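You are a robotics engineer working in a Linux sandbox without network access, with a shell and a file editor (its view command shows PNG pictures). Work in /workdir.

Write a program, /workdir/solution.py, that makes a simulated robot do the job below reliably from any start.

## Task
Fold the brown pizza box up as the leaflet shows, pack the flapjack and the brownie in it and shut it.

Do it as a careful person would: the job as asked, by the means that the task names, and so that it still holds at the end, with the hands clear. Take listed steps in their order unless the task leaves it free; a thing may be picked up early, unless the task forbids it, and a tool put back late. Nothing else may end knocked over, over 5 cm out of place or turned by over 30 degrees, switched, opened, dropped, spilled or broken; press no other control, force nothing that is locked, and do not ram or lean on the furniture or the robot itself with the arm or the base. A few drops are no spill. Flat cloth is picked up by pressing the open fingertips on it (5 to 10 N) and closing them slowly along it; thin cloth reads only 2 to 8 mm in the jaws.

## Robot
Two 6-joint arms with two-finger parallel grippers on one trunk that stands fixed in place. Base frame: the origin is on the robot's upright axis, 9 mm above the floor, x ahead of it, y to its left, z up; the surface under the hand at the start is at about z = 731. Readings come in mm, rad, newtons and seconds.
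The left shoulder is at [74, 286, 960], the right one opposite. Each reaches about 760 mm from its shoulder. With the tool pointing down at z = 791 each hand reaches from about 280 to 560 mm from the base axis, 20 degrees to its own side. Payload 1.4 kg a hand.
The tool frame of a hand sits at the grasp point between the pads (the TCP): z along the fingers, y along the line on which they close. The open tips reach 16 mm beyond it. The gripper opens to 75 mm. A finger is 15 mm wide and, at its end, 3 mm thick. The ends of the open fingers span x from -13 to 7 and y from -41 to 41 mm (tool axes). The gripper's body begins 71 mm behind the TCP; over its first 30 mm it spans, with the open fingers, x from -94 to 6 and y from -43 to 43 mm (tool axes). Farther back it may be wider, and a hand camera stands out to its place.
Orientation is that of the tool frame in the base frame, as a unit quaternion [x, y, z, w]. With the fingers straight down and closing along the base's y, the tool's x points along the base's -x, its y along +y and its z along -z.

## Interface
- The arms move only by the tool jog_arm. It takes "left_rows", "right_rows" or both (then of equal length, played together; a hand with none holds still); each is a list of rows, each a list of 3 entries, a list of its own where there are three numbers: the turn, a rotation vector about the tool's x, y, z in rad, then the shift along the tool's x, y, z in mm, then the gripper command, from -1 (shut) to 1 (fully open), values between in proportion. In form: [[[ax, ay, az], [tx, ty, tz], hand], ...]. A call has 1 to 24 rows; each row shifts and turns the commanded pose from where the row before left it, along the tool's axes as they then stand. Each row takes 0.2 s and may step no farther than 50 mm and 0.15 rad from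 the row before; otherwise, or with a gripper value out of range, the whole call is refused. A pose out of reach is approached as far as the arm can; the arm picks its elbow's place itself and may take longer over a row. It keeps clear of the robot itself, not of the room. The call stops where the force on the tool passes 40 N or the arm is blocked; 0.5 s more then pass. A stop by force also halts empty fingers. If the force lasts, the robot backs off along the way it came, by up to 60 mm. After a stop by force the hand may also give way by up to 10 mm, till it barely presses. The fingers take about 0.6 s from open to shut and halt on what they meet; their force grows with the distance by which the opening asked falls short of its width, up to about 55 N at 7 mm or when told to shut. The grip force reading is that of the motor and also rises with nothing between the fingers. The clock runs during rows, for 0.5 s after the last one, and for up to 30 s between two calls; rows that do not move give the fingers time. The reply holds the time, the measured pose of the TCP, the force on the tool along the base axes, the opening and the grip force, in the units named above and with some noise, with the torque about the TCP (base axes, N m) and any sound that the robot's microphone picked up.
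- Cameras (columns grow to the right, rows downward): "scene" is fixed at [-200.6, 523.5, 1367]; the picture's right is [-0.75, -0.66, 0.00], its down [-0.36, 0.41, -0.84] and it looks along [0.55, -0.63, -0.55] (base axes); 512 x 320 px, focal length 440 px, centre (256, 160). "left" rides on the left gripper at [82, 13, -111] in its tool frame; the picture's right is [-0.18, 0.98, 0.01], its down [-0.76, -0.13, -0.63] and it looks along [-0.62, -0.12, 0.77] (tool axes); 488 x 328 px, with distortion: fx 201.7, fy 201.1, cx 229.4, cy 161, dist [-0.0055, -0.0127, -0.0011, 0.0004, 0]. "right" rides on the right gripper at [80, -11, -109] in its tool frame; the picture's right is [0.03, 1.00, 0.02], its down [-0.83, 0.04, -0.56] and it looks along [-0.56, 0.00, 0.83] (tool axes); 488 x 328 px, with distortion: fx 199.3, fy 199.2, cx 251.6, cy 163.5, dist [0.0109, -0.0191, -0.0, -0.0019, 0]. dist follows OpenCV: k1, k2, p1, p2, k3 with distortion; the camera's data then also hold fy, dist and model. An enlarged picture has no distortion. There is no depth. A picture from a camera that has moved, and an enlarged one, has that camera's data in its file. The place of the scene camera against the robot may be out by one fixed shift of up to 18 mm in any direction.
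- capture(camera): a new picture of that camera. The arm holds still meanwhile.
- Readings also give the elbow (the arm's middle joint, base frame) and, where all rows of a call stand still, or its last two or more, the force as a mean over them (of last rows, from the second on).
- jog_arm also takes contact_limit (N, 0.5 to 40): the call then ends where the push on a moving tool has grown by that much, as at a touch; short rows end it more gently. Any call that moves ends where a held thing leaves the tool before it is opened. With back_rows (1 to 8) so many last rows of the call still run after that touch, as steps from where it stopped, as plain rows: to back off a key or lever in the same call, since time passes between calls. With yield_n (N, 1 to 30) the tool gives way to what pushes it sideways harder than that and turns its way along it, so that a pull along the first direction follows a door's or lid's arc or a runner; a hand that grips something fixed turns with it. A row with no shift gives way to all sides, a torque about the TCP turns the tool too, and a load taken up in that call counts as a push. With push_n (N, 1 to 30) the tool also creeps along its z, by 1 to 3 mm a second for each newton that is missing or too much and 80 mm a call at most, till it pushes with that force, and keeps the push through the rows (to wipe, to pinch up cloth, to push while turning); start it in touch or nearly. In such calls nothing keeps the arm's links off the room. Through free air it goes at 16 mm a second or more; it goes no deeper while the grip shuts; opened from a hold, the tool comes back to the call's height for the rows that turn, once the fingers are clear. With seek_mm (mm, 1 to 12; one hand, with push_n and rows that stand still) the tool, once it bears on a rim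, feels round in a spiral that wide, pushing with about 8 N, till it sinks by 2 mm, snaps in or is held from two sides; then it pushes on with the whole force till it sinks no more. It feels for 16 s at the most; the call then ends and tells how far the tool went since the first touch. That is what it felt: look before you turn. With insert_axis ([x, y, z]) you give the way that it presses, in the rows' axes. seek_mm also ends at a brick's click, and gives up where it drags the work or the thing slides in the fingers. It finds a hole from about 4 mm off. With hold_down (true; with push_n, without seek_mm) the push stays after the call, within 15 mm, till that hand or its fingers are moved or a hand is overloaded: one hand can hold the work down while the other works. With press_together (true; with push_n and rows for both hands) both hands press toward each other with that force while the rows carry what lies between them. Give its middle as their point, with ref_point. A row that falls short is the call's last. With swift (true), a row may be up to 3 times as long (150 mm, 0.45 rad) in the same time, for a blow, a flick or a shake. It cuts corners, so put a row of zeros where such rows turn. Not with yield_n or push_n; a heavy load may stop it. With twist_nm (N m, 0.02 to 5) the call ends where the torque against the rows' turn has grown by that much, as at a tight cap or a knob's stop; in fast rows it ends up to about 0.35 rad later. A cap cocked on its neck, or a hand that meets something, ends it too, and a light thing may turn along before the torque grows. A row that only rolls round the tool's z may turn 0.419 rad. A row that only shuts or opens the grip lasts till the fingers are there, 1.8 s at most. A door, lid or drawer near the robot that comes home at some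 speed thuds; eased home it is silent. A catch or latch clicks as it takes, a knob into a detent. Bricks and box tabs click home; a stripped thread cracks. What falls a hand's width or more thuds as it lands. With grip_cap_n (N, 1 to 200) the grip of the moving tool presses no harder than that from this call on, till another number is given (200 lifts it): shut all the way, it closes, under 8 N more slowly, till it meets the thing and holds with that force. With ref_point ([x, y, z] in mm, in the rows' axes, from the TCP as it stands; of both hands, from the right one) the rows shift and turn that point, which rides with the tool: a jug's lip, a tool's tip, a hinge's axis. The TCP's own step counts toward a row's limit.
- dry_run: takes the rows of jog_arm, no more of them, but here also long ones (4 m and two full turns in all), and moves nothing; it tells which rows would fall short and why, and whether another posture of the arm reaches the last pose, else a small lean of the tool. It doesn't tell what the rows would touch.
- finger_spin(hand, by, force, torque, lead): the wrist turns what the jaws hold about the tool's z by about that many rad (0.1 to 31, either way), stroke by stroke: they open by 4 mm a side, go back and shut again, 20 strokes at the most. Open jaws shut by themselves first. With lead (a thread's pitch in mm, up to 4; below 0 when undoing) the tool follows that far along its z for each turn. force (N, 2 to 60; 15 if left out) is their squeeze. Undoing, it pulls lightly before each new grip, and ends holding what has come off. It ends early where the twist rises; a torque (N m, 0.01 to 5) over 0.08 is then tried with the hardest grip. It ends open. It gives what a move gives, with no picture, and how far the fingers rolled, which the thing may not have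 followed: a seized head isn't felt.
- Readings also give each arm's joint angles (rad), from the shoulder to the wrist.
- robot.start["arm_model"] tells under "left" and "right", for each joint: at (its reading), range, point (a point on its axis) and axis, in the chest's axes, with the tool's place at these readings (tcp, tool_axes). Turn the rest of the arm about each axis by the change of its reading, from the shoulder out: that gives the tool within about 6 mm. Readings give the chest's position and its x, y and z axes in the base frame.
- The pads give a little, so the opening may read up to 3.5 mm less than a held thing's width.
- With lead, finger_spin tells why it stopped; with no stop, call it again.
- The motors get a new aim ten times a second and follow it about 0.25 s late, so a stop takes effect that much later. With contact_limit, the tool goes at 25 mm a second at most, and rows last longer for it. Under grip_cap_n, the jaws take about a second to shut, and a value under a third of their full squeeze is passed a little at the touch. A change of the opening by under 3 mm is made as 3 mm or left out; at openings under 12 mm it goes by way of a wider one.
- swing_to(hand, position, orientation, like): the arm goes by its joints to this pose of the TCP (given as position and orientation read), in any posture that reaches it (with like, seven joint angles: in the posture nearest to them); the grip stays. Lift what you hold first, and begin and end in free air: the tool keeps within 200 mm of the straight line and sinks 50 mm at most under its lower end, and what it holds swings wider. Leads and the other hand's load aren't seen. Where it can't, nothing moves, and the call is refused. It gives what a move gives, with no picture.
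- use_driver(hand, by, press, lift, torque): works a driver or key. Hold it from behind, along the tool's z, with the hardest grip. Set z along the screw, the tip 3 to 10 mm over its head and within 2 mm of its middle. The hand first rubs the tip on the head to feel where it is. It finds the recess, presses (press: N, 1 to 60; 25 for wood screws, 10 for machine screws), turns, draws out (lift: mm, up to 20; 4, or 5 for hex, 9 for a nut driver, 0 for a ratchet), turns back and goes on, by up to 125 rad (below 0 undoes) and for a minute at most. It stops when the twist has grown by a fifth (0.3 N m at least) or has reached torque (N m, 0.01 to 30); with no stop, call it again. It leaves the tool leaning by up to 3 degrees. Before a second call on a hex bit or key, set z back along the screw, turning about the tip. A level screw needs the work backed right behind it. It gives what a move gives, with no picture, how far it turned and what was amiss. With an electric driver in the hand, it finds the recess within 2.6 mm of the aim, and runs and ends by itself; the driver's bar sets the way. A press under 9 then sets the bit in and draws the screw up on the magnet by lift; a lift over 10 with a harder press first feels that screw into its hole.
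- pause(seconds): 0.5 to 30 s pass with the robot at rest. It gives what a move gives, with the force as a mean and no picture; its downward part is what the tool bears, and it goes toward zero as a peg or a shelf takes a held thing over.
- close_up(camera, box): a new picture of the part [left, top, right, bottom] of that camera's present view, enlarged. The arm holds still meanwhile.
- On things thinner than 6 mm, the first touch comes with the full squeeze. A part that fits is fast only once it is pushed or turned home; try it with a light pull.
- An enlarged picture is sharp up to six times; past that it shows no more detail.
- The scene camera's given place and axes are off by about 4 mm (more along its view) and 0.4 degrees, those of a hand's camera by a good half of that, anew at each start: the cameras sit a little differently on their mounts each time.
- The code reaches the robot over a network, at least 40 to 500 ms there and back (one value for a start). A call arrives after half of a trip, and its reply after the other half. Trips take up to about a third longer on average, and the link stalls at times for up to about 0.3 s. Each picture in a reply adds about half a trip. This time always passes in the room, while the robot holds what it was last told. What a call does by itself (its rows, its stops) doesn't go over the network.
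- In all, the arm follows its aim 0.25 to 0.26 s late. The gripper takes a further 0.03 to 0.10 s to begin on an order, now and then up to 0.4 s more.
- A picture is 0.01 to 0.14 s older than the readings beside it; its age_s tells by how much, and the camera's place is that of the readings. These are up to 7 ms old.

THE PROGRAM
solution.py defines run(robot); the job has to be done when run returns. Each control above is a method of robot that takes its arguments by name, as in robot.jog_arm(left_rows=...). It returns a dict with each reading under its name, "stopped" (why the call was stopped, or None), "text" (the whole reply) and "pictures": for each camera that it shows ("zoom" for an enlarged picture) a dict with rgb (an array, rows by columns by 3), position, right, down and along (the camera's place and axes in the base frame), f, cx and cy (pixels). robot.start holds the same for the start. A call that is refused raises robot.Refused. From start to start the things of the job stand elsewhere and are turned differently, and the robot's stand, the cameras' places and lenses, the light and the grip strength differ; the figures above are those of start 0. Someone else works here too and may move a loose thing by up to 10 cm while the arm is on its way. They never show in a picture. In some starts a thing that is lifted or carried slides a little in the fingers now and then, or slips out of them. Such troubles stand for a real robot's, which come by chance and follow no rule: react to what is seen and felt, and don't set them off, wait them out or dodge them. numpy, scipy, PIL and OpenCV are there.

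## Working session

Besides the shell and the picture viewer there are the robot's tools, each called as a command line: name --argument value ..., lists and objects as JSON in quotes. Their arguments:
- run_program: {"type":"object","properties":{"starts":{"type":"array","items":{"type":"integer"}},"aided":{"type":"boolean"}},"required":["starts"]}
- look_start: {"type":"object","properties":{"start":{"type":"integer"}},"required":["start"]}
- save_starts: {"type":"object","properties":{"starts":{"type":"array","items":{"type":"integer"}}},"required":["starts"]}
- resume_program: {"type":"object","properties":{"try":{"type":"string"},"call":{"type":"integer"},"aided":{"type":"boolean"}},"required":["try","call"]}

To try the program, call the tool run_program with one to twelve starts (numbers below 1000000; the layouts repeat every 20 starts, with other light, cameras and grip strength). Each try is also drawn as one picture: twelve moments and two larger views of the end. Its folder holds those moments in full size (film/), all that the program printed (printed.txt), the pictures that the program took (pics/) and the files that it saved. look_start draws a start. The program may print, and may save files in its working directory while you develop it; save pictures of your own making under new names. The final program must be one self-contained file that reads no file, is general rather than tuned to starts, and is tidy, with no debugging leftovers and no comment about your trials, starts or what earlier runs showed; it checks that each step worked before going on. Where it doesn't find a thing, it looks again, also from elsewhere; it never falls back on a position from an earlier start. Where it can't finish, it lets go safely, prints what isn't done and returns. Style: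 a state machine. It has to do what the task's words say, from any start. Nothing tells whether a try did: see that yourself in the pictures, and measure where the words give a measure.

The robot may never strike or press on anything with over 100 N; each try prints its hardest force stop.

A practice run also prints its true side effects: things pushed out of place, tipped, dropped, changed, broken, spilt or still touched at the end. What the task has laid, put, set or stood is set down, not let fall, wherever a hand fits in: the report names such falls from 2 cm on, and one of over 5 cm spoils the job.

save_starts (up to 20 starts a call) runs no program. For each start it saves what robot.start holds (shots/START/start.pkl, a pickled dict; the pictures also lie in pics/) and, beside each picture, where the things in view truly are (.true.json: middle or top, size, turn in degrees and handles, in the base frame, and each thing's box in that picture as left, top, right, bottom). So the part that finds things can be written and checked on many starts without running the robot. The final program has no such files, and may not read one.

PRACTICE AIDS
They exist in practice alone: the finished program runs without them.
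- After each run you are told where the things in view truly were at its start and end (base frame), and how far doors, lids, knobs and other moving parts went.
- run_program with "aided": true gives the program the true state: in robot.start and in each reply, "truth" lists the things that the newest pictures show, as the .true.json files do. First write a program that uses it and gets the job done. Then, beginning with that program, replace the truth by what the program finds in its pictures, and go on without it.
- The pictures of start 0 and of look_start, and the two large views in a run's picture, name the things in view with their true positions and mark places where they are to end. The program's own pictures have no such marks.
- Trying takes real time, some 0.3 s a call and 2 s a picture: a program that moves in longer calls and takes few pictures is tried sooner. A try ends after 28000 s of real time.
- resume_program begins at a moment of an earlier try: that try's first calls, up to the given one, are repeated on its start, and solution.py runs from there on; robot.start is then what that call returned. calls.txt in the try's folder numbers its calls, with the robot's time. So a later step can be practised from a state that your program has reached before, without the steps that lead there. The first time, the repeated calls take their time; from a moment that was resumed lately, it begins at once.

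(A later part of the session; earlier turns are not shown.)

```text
truly, at the start (base frame, mm): brown pizza box middle [306.0, -192.0, 751.0], turned 169.0 degrees; flapjack middle [302.0, 97.0, 769.0], turned 99.0 degrees; brown pizza box inside top [305.0, -193.0, 752.0], turned 169.0 degrees; brownie middle [388.0, 106.0, 769.0], turned -59.0 degrees; tray bake board middle [341.0, 110.0, 754.0], turned -95.0 degrees; brown pizza box left side middle [414.0, -213.0, 751.0], turned to 0.0 degrees (shut 90.0, open 0.0); brown pizza box back wall middle [283.0, -305.0, 751.0], turned to -0.0 degrees (shut 90.0, open 0.0); brown pizza box inner wall middle [339.0, -25.0, 751.0], turned to 0.0 degrees (shut 90.0, open 0.0); brown pizza box left back ear middle [391.0, -326.0, 751.0], turned to 0.0 degrees (shut 90.0, open 0.0); brown pizza box front wall middle [328.0, -78.0, 751.0], turned to -0.0 degrees (shut 90.0, open 0.0); brown pizza box right side middle [197.0, -170.0, 751.0], turned to 0.0 degrees (shut 90.0, open 0.0); brown pizza box wall top middle [334.0, -51.0, 751.0], turned to -0.0 degrees (shut 90.0, open 0.0); brown pizza box left front ear middle [437.0, -98.0, 751.0], turned to -0.0 degrees (shut 90.0, open 0.0); brown pizza box right back ear middle [175.0, -283.0, 751.0], turned to 0.0 degrees (shut 90.0, open 0.0); brown pizza box right front ear middle [220.0, -55.0, 751.0], turned to -0.0 degrees (shut 90.0, open 0.0); brown pizza box lid middle [261.0, -413.0, 751.0], turned to 0.0 degrees (shut 90.0, open 0.0)
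truly, at the end (base frame, mm): brown pizza box middle [350.0, -96.0, 751.0], turned 178.0 degrees; brown pizza box inside top [350.0, -97.0, 752.0], turned 178.0 degrees; brown pizza box back wall middle [347.0, -188.0, 775.0], turned to 89.1 degrees (shut 90.0, open 0.0); brown pizza box left back ear middle [407.0, -186.0, 775.0], turned to 89.5 degrees (shut 90.0, open 0.0); brown pizza box lid middle [350.0, -101.0, 796.0], turned to 93.0 degrees (shut 90.0, open 0.0); brown pizza box right lid wing middle [270.0, -96.0, 777.0], turned to 98.1 degrees (shut 90.0, open 0.0); brown pizza box left lid wing middle [430.0, -102.0, 777.0], turned to 94.5 degrees (shut 90.0, open 0.0); tray bake board middle [341.0, 110.0, 754.0], turned -95.0 degrees; brown pizza box right side middle [263.0, -93.0, 775.0], turned to 89.4 degrees (shut 90.0, open 0.0); box leaflet middle [623.0, -535.0, 882.0], turned -108.0 degrees; brown pizza box left side middle [437.0, -99.0, 775.0], turned to 89.4 degrees (shut 90.0, open 0.0); yellow t-shirt middle [596.0, -137.0, 781.0], its own corners (two of the hem, then the upper outer ends) [[517.0, -132.0, 751.0], [589.0, -132.0, 751.0], [633.0, -241.0, 750.0], [551.0, -54.0, 750.0]], the middle of its top edge [676.0, -169.0, 754.0], 21% lying open; brown pizza box wall top middle [353.0, -7.0, 799.0], turned to 89.6 degrees (shut 90.0, open 0.0); brown pizza box lid flap middle [353.0, -14.0, 773.0], turned to 85.4 degrees (shut 90.0, open 0.0); brown pizza box inner wall middle [353.0, -10.0, 775.0], turned to 90.9 degrees (shut 90.0, open 0.0); brown pizza box front wall middle [353.0, -4.0, 775.0], turned to 89.5 degrees (shut 90.0, open 0.0)
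truly, parts that move: brown pizza box left side turns from 90 (shut) to 0 (open) degrees: 0 at the start, 0 to 136.6 on the way, 89.4 at the end; brown pizza box back wall turns from 90 (shut) to 0 (open) degrees: -0 at the start, -0.2 to 90.5 on the way, 89.1 at the end; brown pizza box inner wall turns from 90 (shut) to 0 (open) degrees: 0 at the start, -0.1 to 124.6 on the way, 90.9 at the end; brown pizza box left back ear turns from 90 (shut) to 0 (open) degrees: 0 at the start, -4.4 to 142.5 on the way, 89.5 at the end; brown pizza box front wall turns from 90 (shut) to 0 (open) degrees: -0 at the start, -0.2 to 90.8 on the way, 89.5 at the end; brown pizza box right side turns from 90 (shut) to 0 (open) degrees: 0 at the start, -0.1 to 138.8 on the way, 89.4 at the end; brown pizza box wall top turns from 90 (shut) to 0 (open) degrees: -0 at the start, -1.7 to 89.7 on the way, 89.6 at the end; brown pizza box left front ear turns from 90 (shut) to 0 (open) degrees: -0 at the start, -4.4 to 146.2 on the way, 89.6 at the end
While trying to roll in the inner wall and lock its tabs: the hands have no room to work
While trying to roll in the inner wall and lock its tabs: the hands have no room to work
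The box is folded, packed and shut.

start 124: the program ran to its end; ended at 2675 s after 1606 calls; force stops 0; side effects: none; picture: runs/076_start124/film.png
truly, at the start (base frame, mm): brown pizza box middle [326.0, -105.0, 747.0], turned -172.0 degrees; flapjack middle [279.0, 164.0, 765.0], turned 104.0 degrees; brown pizza box inside top [327.0, -107.0, 749.0], turned -172.0 degrees; brownie middle [369.0, 189.0, 765.0], turned 129.0 degrees; tray bake board middle [317.0, 191.0, 750.0], turned -80.0 degrees; brown pizza box inner wall middle [303.0, 64.0, 747.0], turned to 0.0 degrees (shut 90.0, open 0.0); brown pizza box right side middle [217.0, -120.0, 747.0], turned to 0.0 degrees (shut 90.0, open 0.0); brown pizza box wall top middle [307.0, 37.0, 747.0], turned to -0.0 degrees (shut 90.0, open 0.0); brown pizza box right front ear middle [201.0, -4.0, 747.0], turned to -0.0 degrees (shut 90.0, open 0.0); brown pizza box front wall middle [310.0, 10.0, 747.0], turned to -0.0 degrees (shut 90.0, open 0.0); brown pizza box left front ear middle [420.0, 27.0, 747.0], turned to -0.0 degrees (shut 90.0, open 0.0); brown pizza box left side middle [436.0, -90.0, 747.0], turned to 0.0 degrees (shut 90.0, open 0.0); brown pizza box right back ear middle [233.0, -234.0, 747.0], turned to 0.0 degrees (shut 90.0, open 0.0); brown pizza box back wall middle [342.0, -220.0, 747.0], turned to -0.0 degrees (shut 90.0, open 0.0); brown pizza box left back ear middle [452.0, -204.0, 747.0], turned to 0.0 degrees (shut 90.0, open 0.0); yellow t-shirt middle [604.0, -8.0, 778.0], its own corners (two of the hem, then the upper outer ends) [[526.0, -21.0, 747.0], [597.0, -5.0, 747.0], [663.0, -101.0, 747.0], [542.0, 63.0, 747.0]], the middle of its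 top edge [690.0, -22.0, 751.0], 21% lying open
truly, at the end (base frame, mm): brown pizza box inside top [370.0, -84.0, 749.0], turned -177.0 degrees; brown pizza box right back ear middle [315.0, -174.0, 771.0], turned to 89.4 degrees (shut 90.0, open 0.0); brown pizza box back wall middle [375.0, -175.0, 771.0], turned to 87.6 degrees (shut 90.0, open 0.0); tray bake board middle [317.0, 191.0, 750.0], turned -80.0 degrees; brown pizza box lid middle [370.0, -89.0, 792.0], turned to 94.5 degrees (shut 90.0, open 0.0); box leaflet middle [664.0, -407.0, 878.0], turned -93.0 degrees; brown pizza box right lid wing middle [291.0, -91.0, 773.0], turned to 98.5 degrees (shut 90.0, open 0.0); brown pizza box right side middle [283.0, -87.0, 771.0], turned to 89.5 degrees (shut 90.0, open 0.0); brown pizza box left side middle [456.0, -77.0, 771.0], turned to 89.5 degrees (shut 90.0, open 0.0); brown pizza box wall top middle [364.0, 6.0, 795.0], turned to 90.1 degrees (shut 90.0, open 0.0); brown pizza box front wall middle [364.0, 10.0, 771.0], turned to 89.5 degrees (shut 90.0, open 0.0); brown pizza box inner wall middle [364.0, 3.0, 772.0], turned to 90.4 degrees (shut 90.0, open 0.0)
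truly, parts that move: brown pizza box inner wall turns from 90 (shut) to 0 (open) degrees: 0 at the start, -0.1 to 122.1 on the way, 90.4 at the end; brown pizza box right side turns from 90 (shut) to 0 (open) degrees: 0 at the start, 0 to 140.3 on the way, 89.5 at the end; brown pizza box wall top turns from 90 (shut) to 0 (open) degrees: -0 at the start, -0 to 90.1 on the way, 90.1 at the end; brown pizza box right front ear turns from 90 (shut) to 0 (open) degrees: -0 at the start, -12.2 to 143.2 on the way, 89.6 at the end; brown pizza box front wall turns from 90 (shut) to 0 (open) degrees: -0 at the start, -0.6 to 92.3 on the way, 89.5 at the end; brown pizza box left front ear turns from 90 (shut) to 0 (open) degrees: -0 at the start, -3.7 to 146.9 on the way, 89.6 at the end; brown pizza box left side turns from 90 (shut) to 0 (open) degrees: 0 at the start, 0 to 136.2 on the way, 89.5 at the end; brown pizza box right back ear turns from 90 (shut) to 0 (open) degrees: 0 at the start, -12.1 to 147 on the way, 89.4 at the end
While trying to fold up the sides: a hand would come too near to the robot
While trying to pack the flapjack and the brownie: a move was cut short: stopped in row 9 (left hand): the held thing left the tool; the commanded pose is now the measured one
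The box is folded, packed and shut.

start 126: the program ran to its end; ended at 2789 s after 1776 calls; force stops 0; side effects: none; picture: runs/076_start126/film.png
truly, at the start (base frame, mm): brown pizza box middle [342.0, -195.0, 739.0], turned 177.0 degrees; flapjack middle [415.0, 131.0, 757.0], turned -98.0 degrees; brown pizza box inside top [341.0, -197.0, 740.0], turned 177.0 degrees; brownie middle [321.0, 99.0, 757.0], turned 96.0 degrees; brown pizza box right side middle [231.0, -189.0, 739.0], turned to 0.0 degrees (shut 90.0, open 0.0); brown pizza box right front ear middle [238.0, -72.0, 739.0], turned to -0.0 degrees (shut 90.0, open 0.0); brown pizza box front wall middle [348.0, -80.0, 739.0], turned to -0.0 degrees (shut 90.0, open 0.0); brown pizza box wall top middle [350.0, -52.0, 739.0], turned to -0.0 degrees (shut 90.0, open 0.0); brown pizza box right back ear middle [225.0, -304.0, 739.0], turned to 0.0 degrees (shut 90.0, open 0.0); brown pizza box back wall middle [335.0, -311.0, 739.0], turned to -0.0 degrees (shut 90.0, open 0.0); brown pizza box inner wall middle [351.0, -25.0, 739.0], turned to 0.0 degrees (shut 90.0, open 0.0); brown pizza box left side middle [452.0, -201.0, 739.0], turned to 0.0 degrees (shut 90.0, open 0.0); brown pizza box left front ear middle [459.0, -84.0, 739.0], turned to -0.0 degrees (shut 90.0, open 0.0); brown pizza box left back ear middle [445.0, -316.0, 739.0], turned to 0.0 degrees (shut 90.0, open 0.0); brown pizza box right lid wing middle [228.0, -419.0, 739.0], turned to 0.0 degrees (shut 90.0, open 0.0); brown pizza box lid middle [329.0, -421.0, 739.0], turned to 0.0 degrees (shut 90.0, open 0.0)
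truly, at the end (base frame, mm): brown pizza box inside top [331.0, -103.0, 740.0], turned -174.0 degrees; brown pizza box back wall middle [340.0, -194.0, 763.0], turned to 87.5 degrees (shut 90.0, open 0.0); brown pizza box right back ear middle [280.0, -196.0, 763.0], turned to 89.4 degrees (shut 90.0, open 0.0); brown pizza box lid middle [331.0, -109.0, 784.0], turned to 94.6 degrees (shut 90.0, open 0.0); box leaflet middle [611.0, -528.0, 870.0], turned -88.0 degrees; brown pizza box right lid wing middle [251.0, -115.0, 765.0], turned to 94.4 degrees (shut 90.0, open 0.0); tray bake board middle [360.0, 117.0, 742.0], turned -82.0 degrees; brown pizza box right side middle [244.0, -111.0, 763.0], turned to 89.5 degrees (shut 90.0, open 0.0); brown pizza box left side middle [417.0, -93.0, 763.0], turned to 89.5 degrees (shut 90.0, open 0.0); brown pizza box wall top middle [322.0, -14.0, 787.0], turned to 89.0 degrees (shut 90.0, open 0.0); brown pizza box inner wall middle [322.0, -17.0, 763.0], turned to 91.5 degrees (shut 90.0, open 0.0); brown pizza box front wall middle [321.0, -10.0, 763.0], turned to 89.5 degrees (shut 90.0, open 0.0); yellow t-shirt middle [613.0, -111.0, 769.0], its own corners (two of the hem, then the upper outer ends) [[533.0, -110.0, 739.0], [606.0, -107.0, 739.0], [654.0, -213.0, 738.0], [564.0, -30.0, 738.0]], the middle of its top edge [694.0, -140.0, 742.0], 21% lying open
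truly, parts that move: brown pizza box right side turns from 90 (shut) to 0 (open) degrees: 0 at the start, 0 to 143.2 on the way, 89.5 at the end; brown pizza box right front ear turns from 90 (shut) to 0 (open) degrees: -0 at the start, -20.1 to 144.8 on the way, 89.6 at the end; brown pizza box front wall turns from 90 (shut) to 0 (open) degrees: -0 at the start, -0.9 to 93.3 on the way, 89.5 at the end; brown pizza box wall top turns from 90 (shut) to 0 (open) degrees: -0 at the start, -0 to 89 on the way, 89 at the end; brown pizza box right back ear turns from 90 (shut) to 0 (open) degrees: 0 at the start, -20.1 to 146.2 on the way, 89.4 at the end; brown pizza box back wall turns from 90 (shut) to 0 (open) degrees: -0 at the start, -6.5 to 90.5 on the way, 87.5 at the end; brown pizza box inner wall turns from 90 (shut) to 0 (open) degrees: 0 at the start, -0.6 to 122.6 on the way, 91.5 at the end; brown pizza box left side turns from 90 (shut) to 0 (open) degrees: 0 at the start, 0 to 136.6 on the way, 89.5 at the end
While trying to fold up the sides: a hand would come too near to the robot
The box is folded, packed and shut.

start 128: the program ran to its end; ended at 2302 s after 1670 calls; force stops 0; side effects: none; picture: runs/076_start128/film.png
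truly, at the start (base frame, mm): brown pizza box middle [353.0, -189.0, 732.0], turned 154.0 degrees; flapjack middle [433.0, 126.0, 750.0], turned -116.0 degrees; brown pizza box inside top [352.0, -191.0, 733.0], turned 154.0 degrees; brownie middle [348.0, 159.0, 750.0], turned -142.0 degrees; brown pizza box right side middle [254.0, -140.0, 732.0], turned to 0.0 degrees (shut 90.0, open 0.0); brown pizza box right front ear middle [306.0, -35.0, 732.0], turned to -0.0 degrees (shut 90.0, open 0.0); brown pizza box front wall middle [404.0, -85.0, 732.0], turned to -0.0 degrees (shut 90.0, open 0.0); brown pizza box wall top middle [416.0, -61.0, 732.0], turned to 0.0 degrees (shut 90.0, open 0.0); brown pizza box right back ear middle [203.0, -243.0, 732.0], turned to 0.0 degrees (shut 90.0, open 0.0); brown pizza box back wall middle [301.0, -293.0, 732.0], turned to -0.0 degrees (shut 90.0, open 0.0); brown pizza box inner wall middle [428.0, -37.0, 732.0], turned to 0.0 degrees (shut 90.0, open 0.0); brown pizza box left side middle [452.0, -238.0, 732.0], turned to 0.0 degrees (shut 90.0, open 0.0); brown pizza box left front ear middle [504.0, -133.0, 732.0], turned to 0.0 degrees (shut 90.0, open 0.0); brown pizza box left back ear middle [401.0, -341.0, 732.0], turned to 0.0 degrees (shut 90.0, open 0.0); brown pizza box right lid wing middle [161.0, -350.0, 732.0], turned to 0.0 degrees (shut 90.0, open 0.0); brown pizza box lid middle [252.0, -392.0, 732.0], turned to 0.0 degrees (shut 90.0, open 0.0)
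truly, at the end (base frame, mm): brown pizza box inside top [389.0, -77.0, 733.0], turned -180.0 degrees; brown pizza box right back ear middle [330.0, -164.0, 756.0], turned to 89.4 degrees (shut 90.0, open 0.0); brown pizza box back wall middle [390.0, -168.0, 756.0], turned to 87.5 degrees (shut 90.0, open 0.0); tray bake board middle [379.0, 160.0, 735.0], turned -122.0 degrees; brown pizza box lid middle [389.0, -82.0, 777.0], turned to 94.5 degrees (shut 90.0, open 0.0); box leaflet middle [630.0, -516.0, 863.0], turned -100.0 degrees; brown pizza box right lid wing middle [308.0, -80.0, 758.0], turned to 93.1 degrees (shut 90.0, open 0.0); brown pizza box right side middle [303.0, -76.0, 756.0], turned to 89.5 degrees (shut 90.0, open 0.0); brown pizza box left side middle [476.0, -75.0, 756.0], turned to 89.5 degrees (shut 90.0, open 0.0); brown pizza box wall top middle [389.0, 13.0, 780.0], turned to 89.7 degrees (shut 90.0, open 0.0); brown pizza box front wall middle [389.0, 16.0, 756.0], turned to 89.5 degrees (shut 90.0, open 0.0); brown pizza box inner wall middle [389.0, 10.0, 756.0], turned to 90.8 degrees (shut 90.0, open 0.0)
truly, parts that move: brown pizza box right side turns from 90 (shut) to 0 (open) degrees: 0 at the start, 0 to 139.2 on the way, 89.5 at the end; brown pizza box right front ear turns from 90 (shut) to 0 (open) degrees: -0 at the start, -9.7 to 144.5 on the way, 89.6 at the end; brown pizza box front wall turns from 90 (shut) to 0 (open) degrees: -0 at the start, -1.3 to 90.8 on the way, 89.5 at the end; brown pizza box wall top turns from 90 (shut) to 0 (open) degrees: 0 at the start, 0 to 89.7 on the way, 89.7 at the end; brown pizza box right back ear turns from 90 (shut) to 0 (open) degrees: 0 at the start, -9.7 to 143.2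 on the way, 89.4 at the end; brown pizza box back wall turns from 90 (shut) to 0 (open) degrees: -0 at the start, -0.7 to 90.5 on the way, 87.5 at the end; brown pizza box inner wall turns from 90 (shut) to 0 (open) degrees: 0 at the start, 0 to 125 on the way, 90.8 at the end; brown pizza box left side turns from 90 (shut) to 0 (open) degrees: 0 at the start, 0 to 136.9 on the way, 89.5 at the end
The box is folded, packed and shut.

start 130: the program ran to its end; ended at 2266 s after 1467 calls; force stops 0; side effects: none; picture: runs/076_start130/film.png
truly, at the start (base frame, mm): brown pizza box middle [321.0, -159.0, 742.0], turned 173.0 degrees; flapjack middle [280.0, 139.0, 761.0], turned 86.0 degrees; brown pizza box inside top [320.0, -161.0, 744.0], turned 173.0 degrees; brownie middle [376.0, 116.0, 761.0], turned -88.0 degrees; tray bake board middle [325.0, 150.0, 746.0], turned -107.0 degrees; brown pizza box inner wall middle [341.0, 10.0, 742.0], turned to 0.0 degrees (shut 90.0, open 0.0); brown pizza box wall top middle [338.0, -17.0, 742.0], turned to -0.0 degrees (shut 90.0, open 0.0); brown pizza box front wall middle [335.0, -44.0, 742.0], turned to -0.0 degrees (shut 90.0, open 0.0); brown pizza box back wall middle [307.0, -274.0, 742.0], turned to -0.0 degrees (shut 90.0, open 0.0); brown pizza box right front ear middle [225.0, -29.0, 742.0], turned to -0.0 degrees (shut 90.0, open 0.0); brown pizza box left back ear middle [417.0, -287.0, 742.0], turned to 0.0 degrees (shut 90.0, open 0.0); brown pizza box left side middle [431.0, -173.0, 742.0], turned to 0.0 degrees (shut 90.0, open 0.0); brown pizza box left front ear middle [445.0, -56.0, 742.0], turned to -0.0 degrees (shut 90.0, open 0.0); brown pizza box right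 back ear middle [197.0, -260.0, 742.0], turned to 0.0 degrees (shut 90.0, open 0.0); brown pizza box right side middle [211.0, -146.0, 742.0], turned to 0.0 degrees (shut 90.0, open 0.0); brown pizza box lid middle [294.0, -384.0, 742.0], turned to 0.0 degrees (shut 90.0, open 0.0)
truly, at the end (base frame, mm): brown pizza box middle [373.0, -81.0, 742.0], turned -176.0 degrees; brown pizza box inside top [373.0, -83.0, 744.0], turned -176.0 degrees; brown pizza box right back ear middle [320.0, -174.0, 767.0], turned to 89.5 degrees (shut 90.0, open 0.0); brown pizza box back wall middle [380.0, -173.0, 767.0], turned to 89.0 degrees (shut 90.0, open 0.0); tray bake board middle [325.0, 150.0, 746.0], turned -107.0 degrees; brown pizza box lid middle [373.0, -87.0, 787.0], turned to 93.0 degrees (shut 90.0, open 0.0); brown pizza box right lid wing middle [293.0, -90.0, 769.0], turned to 94.8 degrees (shut 90.0, open 0.0); box leaflet middle [643.0, -479.0, 874.0], turned -104.0 degrees; brown pizza box right side middle [287.0, -87.0, 767.0], turned to 89.4 degrees (shut 90.0, open 0.0); brown pizza box left side middle [460.0, -74.0, 767.0], turned to 89.4 degrees (shut 90.0, open 0.0); brown pizza box wall top middle [366.0, 7.0, 791.0], turned to 88.6 degrees (shut 90.0, open 0.0); brown pizza box front wall middle [366.0, 11.0, 767.0], turned to 89.5 degrees (shut 90.0, open 0.0); brown pizza box inner wall middle [367.0, 4.0, 767.0], turned to 91.9 degrees (shut 90.0, open 0.0); brown pizza box lid flap middle [367.0, 0.0, 765.0], turned to 85.4 degrees (shut 90.0, open 0.0); yellow t-shirt middle [599.0, -87.0, 773.0], its own corners (two of the hem, then the upper outer ends) [[520.0, -89.0, 742.0], [592.0, -83.0, 742.0], [645.0, -187.0, 742.0], [547.0,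 -8.0, 742.0]], the middle of its top edge [682.0, -112.0, 746.0], 21% lying open
truly, parts that move: brown pizza box inner wall turns from 90 (shut) to 0 (open) degrees: 0 at the start, -0.1 to 124.3 on the way, 91.9 at the end; brown pizza box wall top turns from 90 (shut) to 0 (open) degrees: -0 at the start, -0.2 to 88.7 on the way, 88.6 at the end; brown pizza box front wall turns from 90 (shut) to 0 (open) degrees: -0 at the start, -0.1 to 93 on the way, 89.5 at the end; brown pizza box back wall turns from 90 (shut) to 0 (open) degrees: -0 at the start, -0.4 to 90.5 on the way, 89 at the end; brown pizza box right front ear turns from 90 (shut) to 0 (open) degrees: -0 at the start, -2.8 to 144.1 on the way, 89.6 at the end; brown pizza box left back ear turns from 90 (shut) to 0 (open) degrees: 0 at the start, -5 to 145.4 on the way, 89.5 at the end; brown pizza box left side turns from 90 (shut) to 0 (open) degrees: 0 at the start, 0 to 136.9 on the way, 89.4 at the end; brown pizza box left front ear turns from 90 (shut) to 0 (open) degrees: -0 at the start, -5 to 147.3 on the way, 89.6 at the end
The box is folded, packed and shut.

start 131: the program ran to its end; ended at 2272 s after 1547 calls; force stops 0; side effects: none; picture: runs/076_start131/film.png
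truly, at the start (base frame, mm): brown pizza box middle [322.0, -188.0, 748.0], turned -179.0 degrees; flapjack middle [405.0, 179.0, 767.0], turned -80.0 degrees; brown pizza box inside top [322.0, -190.0, 750.0], turned -179.0 degrees; brownie middle [319.0, 189.0, 767.0], turned -95.0 degrees; tray bake board middle [352.0, 195.0, 752.0], turned -94.0 degrees; brown pizza box right side middle [211.0, -190.0, 748.0], turned to 0.0 degrees (shut 90.0, open 0.0); brown pizza box front wall middle [319.0, -72.0, 748.0], turned to -0.0 degrees (shut 90.0, open 0.0); brown pizza box right front ear middle [209.0, -73.0, 748.0], turned to -0.0 degrees (shut 90.0, open 0.0); brown pizza box back wall middle [324.0, -304.0, 748.0], turned to -0.0 degrees (shut 90.0, open 0.0); brown pizza box inner wall middle [318.0, -18.0, 748.0], turned to 0.0 degrees (shut 90.0, open 0.0); brown pizza box wall top middle [319.0, -45.0, 748.0], turned to -0.0 degrees (shut 90.0, open 0.0); brown pizza box right back ear middle [213.0, -305.0, 748.0], turned to 0.0 degrees (shut 90.0, open 0.0); brown pizza box left side middle [432.0, -186.0, 748.0], turned to 0.0 degrees (shut 90.0, open 0.0); brown pizza box left front ear middle [430.0, -69.0, 748.0], turned to -0.0 degrees (shut 90.0, open 0.0); brown pizza box left back ear middle [434.0, -301.0, 748.0], turned to 0.0 degrees (shut 90.0, open 0.0); brown pizza box lid middle [326.0, -414.0, 748.0], turned to 0.0 degrees (shut 90.0, open 0.0)
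truly, at the end (base frame, mm): brown pizza box middle [373.0, -71.0, 748.0], turned -175.0 degrees; brown pizza box inside top [374.0, -73.0, 750.0], turned -175.0 degrees; brown pizza box right back ear middle [322.0, -164.0, 772.0], turned to 89.5 degrees (shut 90.0, open 0.0); tray bake board middle [352.0, 195.0, 752.0], turned -94.0 degrees; brown pizza box back wall middle [381.0, -163.0, 772.0], turned to 88.8 degrees (shut 90.0, open 0.0); brown pizza box lid middle [374.0, -77.0, 793.0], turned to 93.3 degrees (shut 90.0, open 0.0); brown pizza box right lid wing middle [294.0, -82.0, 774.0], turned to 96.1 degrees (shut 90.0, open 0.0); brown pizza box right side middle [287.0, -79.0, 772.0], turned to 89.4 degrees (shut 90.0, open 0.0); box leaflet middle [665.0, -502.0, 879.0], turned -82.0 degrees; brown pizza box left side middle [460.0, -64.0, 772.0], turned to 89.4 degrees (shut 90.0, open 0.0); brown pizza box wall top middle [366.0, 17.0, 796.0], turned to 88.3 degrees (shut 90.0, open 0.0); brown pizza box front wall middle [365.0, 20.0, 772.0], turned to 89.5 degrees (shut 90.0, open 0.0); brown pizza box inner wall middle [366.0, 14.0, 773.0], turned to 92.2 degrees (shut 90.0, open 0.0)
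truly, parts that move: brown pizza box right side turns from 90 (shut) to 0 (open) degrees: 0 at the start, 0 to 139.7 on the way, 89.4 at the end; brown pizza box front wall turns from 90 (shut) to 0 (open) degrees: -0 at the start, -0.6 to 92.8 on the way, 89.5 at the end; brown pizza box right front ear turns from 90 (shut) to 0 (open) degrees: -0 at the start, -10.8 to 142.1 on the way, 89.6 at the end; brown pizza box back wall turns from 90 (shut) to 0 (open) degrees: -0 at the start, -0.4 to 90.5 on the way, 88.8 at the end; brown pizza box inner wall turns from 90 (shut) to 0 (open) degrees: 0 at the start, -0.1 to 123.6 on the way, 92.2 at the end; brown pizza box wall top turns from 90 (shut) to 0 (open) degrees: -0 at the start, -0 to 89.1 on the way, 88.3 at the end; brown pizza box right back ear turns from 90 (shut) to 0 (open) degrees: 0 at the start, -10.8 to 143.2 on the way, 89.5 at the end; brown pizza box left side turns from 90 (shut) to 0 (open) degrees: 0 at the start, 0 to 135.2 on the way, 89.4 at the end
While trying to fold in the ears: a hand would come too near to the robot
While trying to pack the flapjack and the brownie: the bar is no longer there
The box is folded, packed and shut.

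start 135: the program ran to its end; ended at 2181 s after 1499 calls; force stops 0; side effects: none; picture: runs/076_start135/film.png
truly, at the start (base frame, mm): brown pizza box middle [356.0, -138.0, 732.0], turned 155.0 degrees; flapjack middle [303.0, 223.0, 751.0], turned 81.0 degrees; brown pizza box inside top [355.0, -140.0, 733.0], turned 155.0 degrees; brownie middle [392.0, 197.0, 751.0], turned 62.0 degrees; tray bake board middle [344.0, 225.0, 736.0], turned -91.0 degrees; brown pizza box inner wall middle [427.0, 16.0, 732.0], turned to 0.0 degrees (shut 90.0, open 0.0); brown pizza box right front ear middle [305.0, 15.0, 732.0], turned to -0.0 degrees (shut 90.0, open 0.0); brown pizza box right side middle [255.0, -92.0, 732.0], turned to -0.0 degrees (shut 90.0, open 0.0); brown pizza box wall top middle [416.0, -8.0, 732.0], turned to 0.0 degrees (shut 90.0, open 0.0); brown pizza box front wall middle [404.0, -33.0, 732.0], turned to -0.0 degrees (shut 90.0, open 0.0); brown pizza box back wall middle [307.0, -243.0, 732.0], turned to -0.0 degrees (shut 90.0, open 0.0); brown pizza box right back ear middle [207.0, -196.0, 732.0], turned to 0.0 degrees (shut 90.0, open 0.0); brown pizza box left side middle [456.0, -185.0, 732.0], turned to 0.0 degrees (shut 90.0, open 0.0); brown pizza box left back ear middle [408.0, -289.0, 732.0], turned to 0.0 degrees (shut 90.0, open 0.0); brown pizza box left front ear middle [505.0, -78.0, 733.0], turned to 1.8 degrees (shut 90.0, open 0.0); brown pizza box lid middle [261.0, -343.0, 732.0], turned to 0.0 degrees (shut 90.0, open 0.0)
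truly, at the end (base frame, mm): brown pizza box middle [367.0, -68.0, 732.0], turned -171.0 degrees; brown pizza box inside top [367.0, -70.0, 733.0], turned -171.0 degrees; tray bake board middle [344.0, 225.0, 736.0], turned -91.0 degrees; brown pizza box right back ear middle [322.0, -165.0, 756.0], turned to 89.4 degrees (shut 90.0, open 0.0); brown pizza box back wall middle [381.0, -160.0, 756.0], turned to 87.5 degrees (shut 90.0, open 0.0); brown pizza box lid middle [368.0, -75.0, 777.0], turned to 94.6 degrees (shut 90.0, open 0.0); brown pizza box right lid wing middle [288.0, -85.0, 758.0], turned to 94.2 degrees (shut 90.0, open 0.0); brown pizza box right side middle [282.0, -82.0, 756.0], turned to 89.6 degrees (shut 90.0, open 0.0); box leaflet middle [678.0, -422.0, 863.0], turned -80.0 degrees; brown pizza box left side middle [453.0, -55.0, 756.0], turned to 89.6 degrees (shut 90.0, open 0.0); brown pizza box wall top middle [354.0, 19.0, 781.0], turned to 78.6 degrees (shut 90.0, open 0.0); brown pizza box front wall middle [353.0, 22.0, 756.0], turned to 89.5 degrees (shut 90.0, open 0.0); brown pizza box inner wall middle [354.0, 15.0, 758.0], turned to 100.4 degrees (shut 90.0, open 0.0); brown pizza box lid flap middle [355.0, 11.0, 754.0], turned to 85.1 degrees (shut 90.0, open 0.0); brown pizza box right front ear middle [297.0, 10.0, 756.0], turned to 89.6 degrees (shut 90.0, open 0.0)
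truly, parts that move: brown pizza box inner wall turns from 90 (shut) to 0 (open) degrees: 0 at the start, -0.1 to 122 on the way, 100.4 at the end; brown pizza box right front ear turns from 90 (shut) to 0 (open) degrees: -0 at the start, -11.2 to 144.3 on the way, 89.6 at the end; brown pizza box right side turns from 90 (shut) to 0 (open) degrees: -0 at the start, -0 to 139.9 on the way, 89.6 at the end; brown pizza box wall top turns from 90 (shut) to 0 (open) degrees: 0 at the start, 0 to 87.2 on the way, 78.6 at the end; brown pizza box front wall turns from 90 (shut) to 0 (open) degrees: -0 at the start, -0.6 to 91.5 on the way, 89.5 at the end; brown pizza box back wall turns from 90 (shut) to 0 (open) degrees: -0 at the start, -0.4 to 90.5 on the way, 87.5 at the end; brown pizza box right back ear turns from 90 (shut) to 0 (open) degrees: 0 at the start, -11.2 to 141.5 on the way, 89.4 at the end; brown pizza box left side turns from 90 (shut) to 0 (open) degrees: 0 at the start, 0 to 137.4 on the way, 89.6 at the end
The box is folded, packed and shut.
```

```bash
cd /workdir && ls && ls runs | tail -5
```

```text
__pycache__
build.py
ck.py
d.sh
dev
ed.py
feas.py
mock.py
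my
old
pics
runs
shots
show.py
solution.py
start0
unused.py
076_start131
076_start132
076_start135
076_start147
076_start167
```

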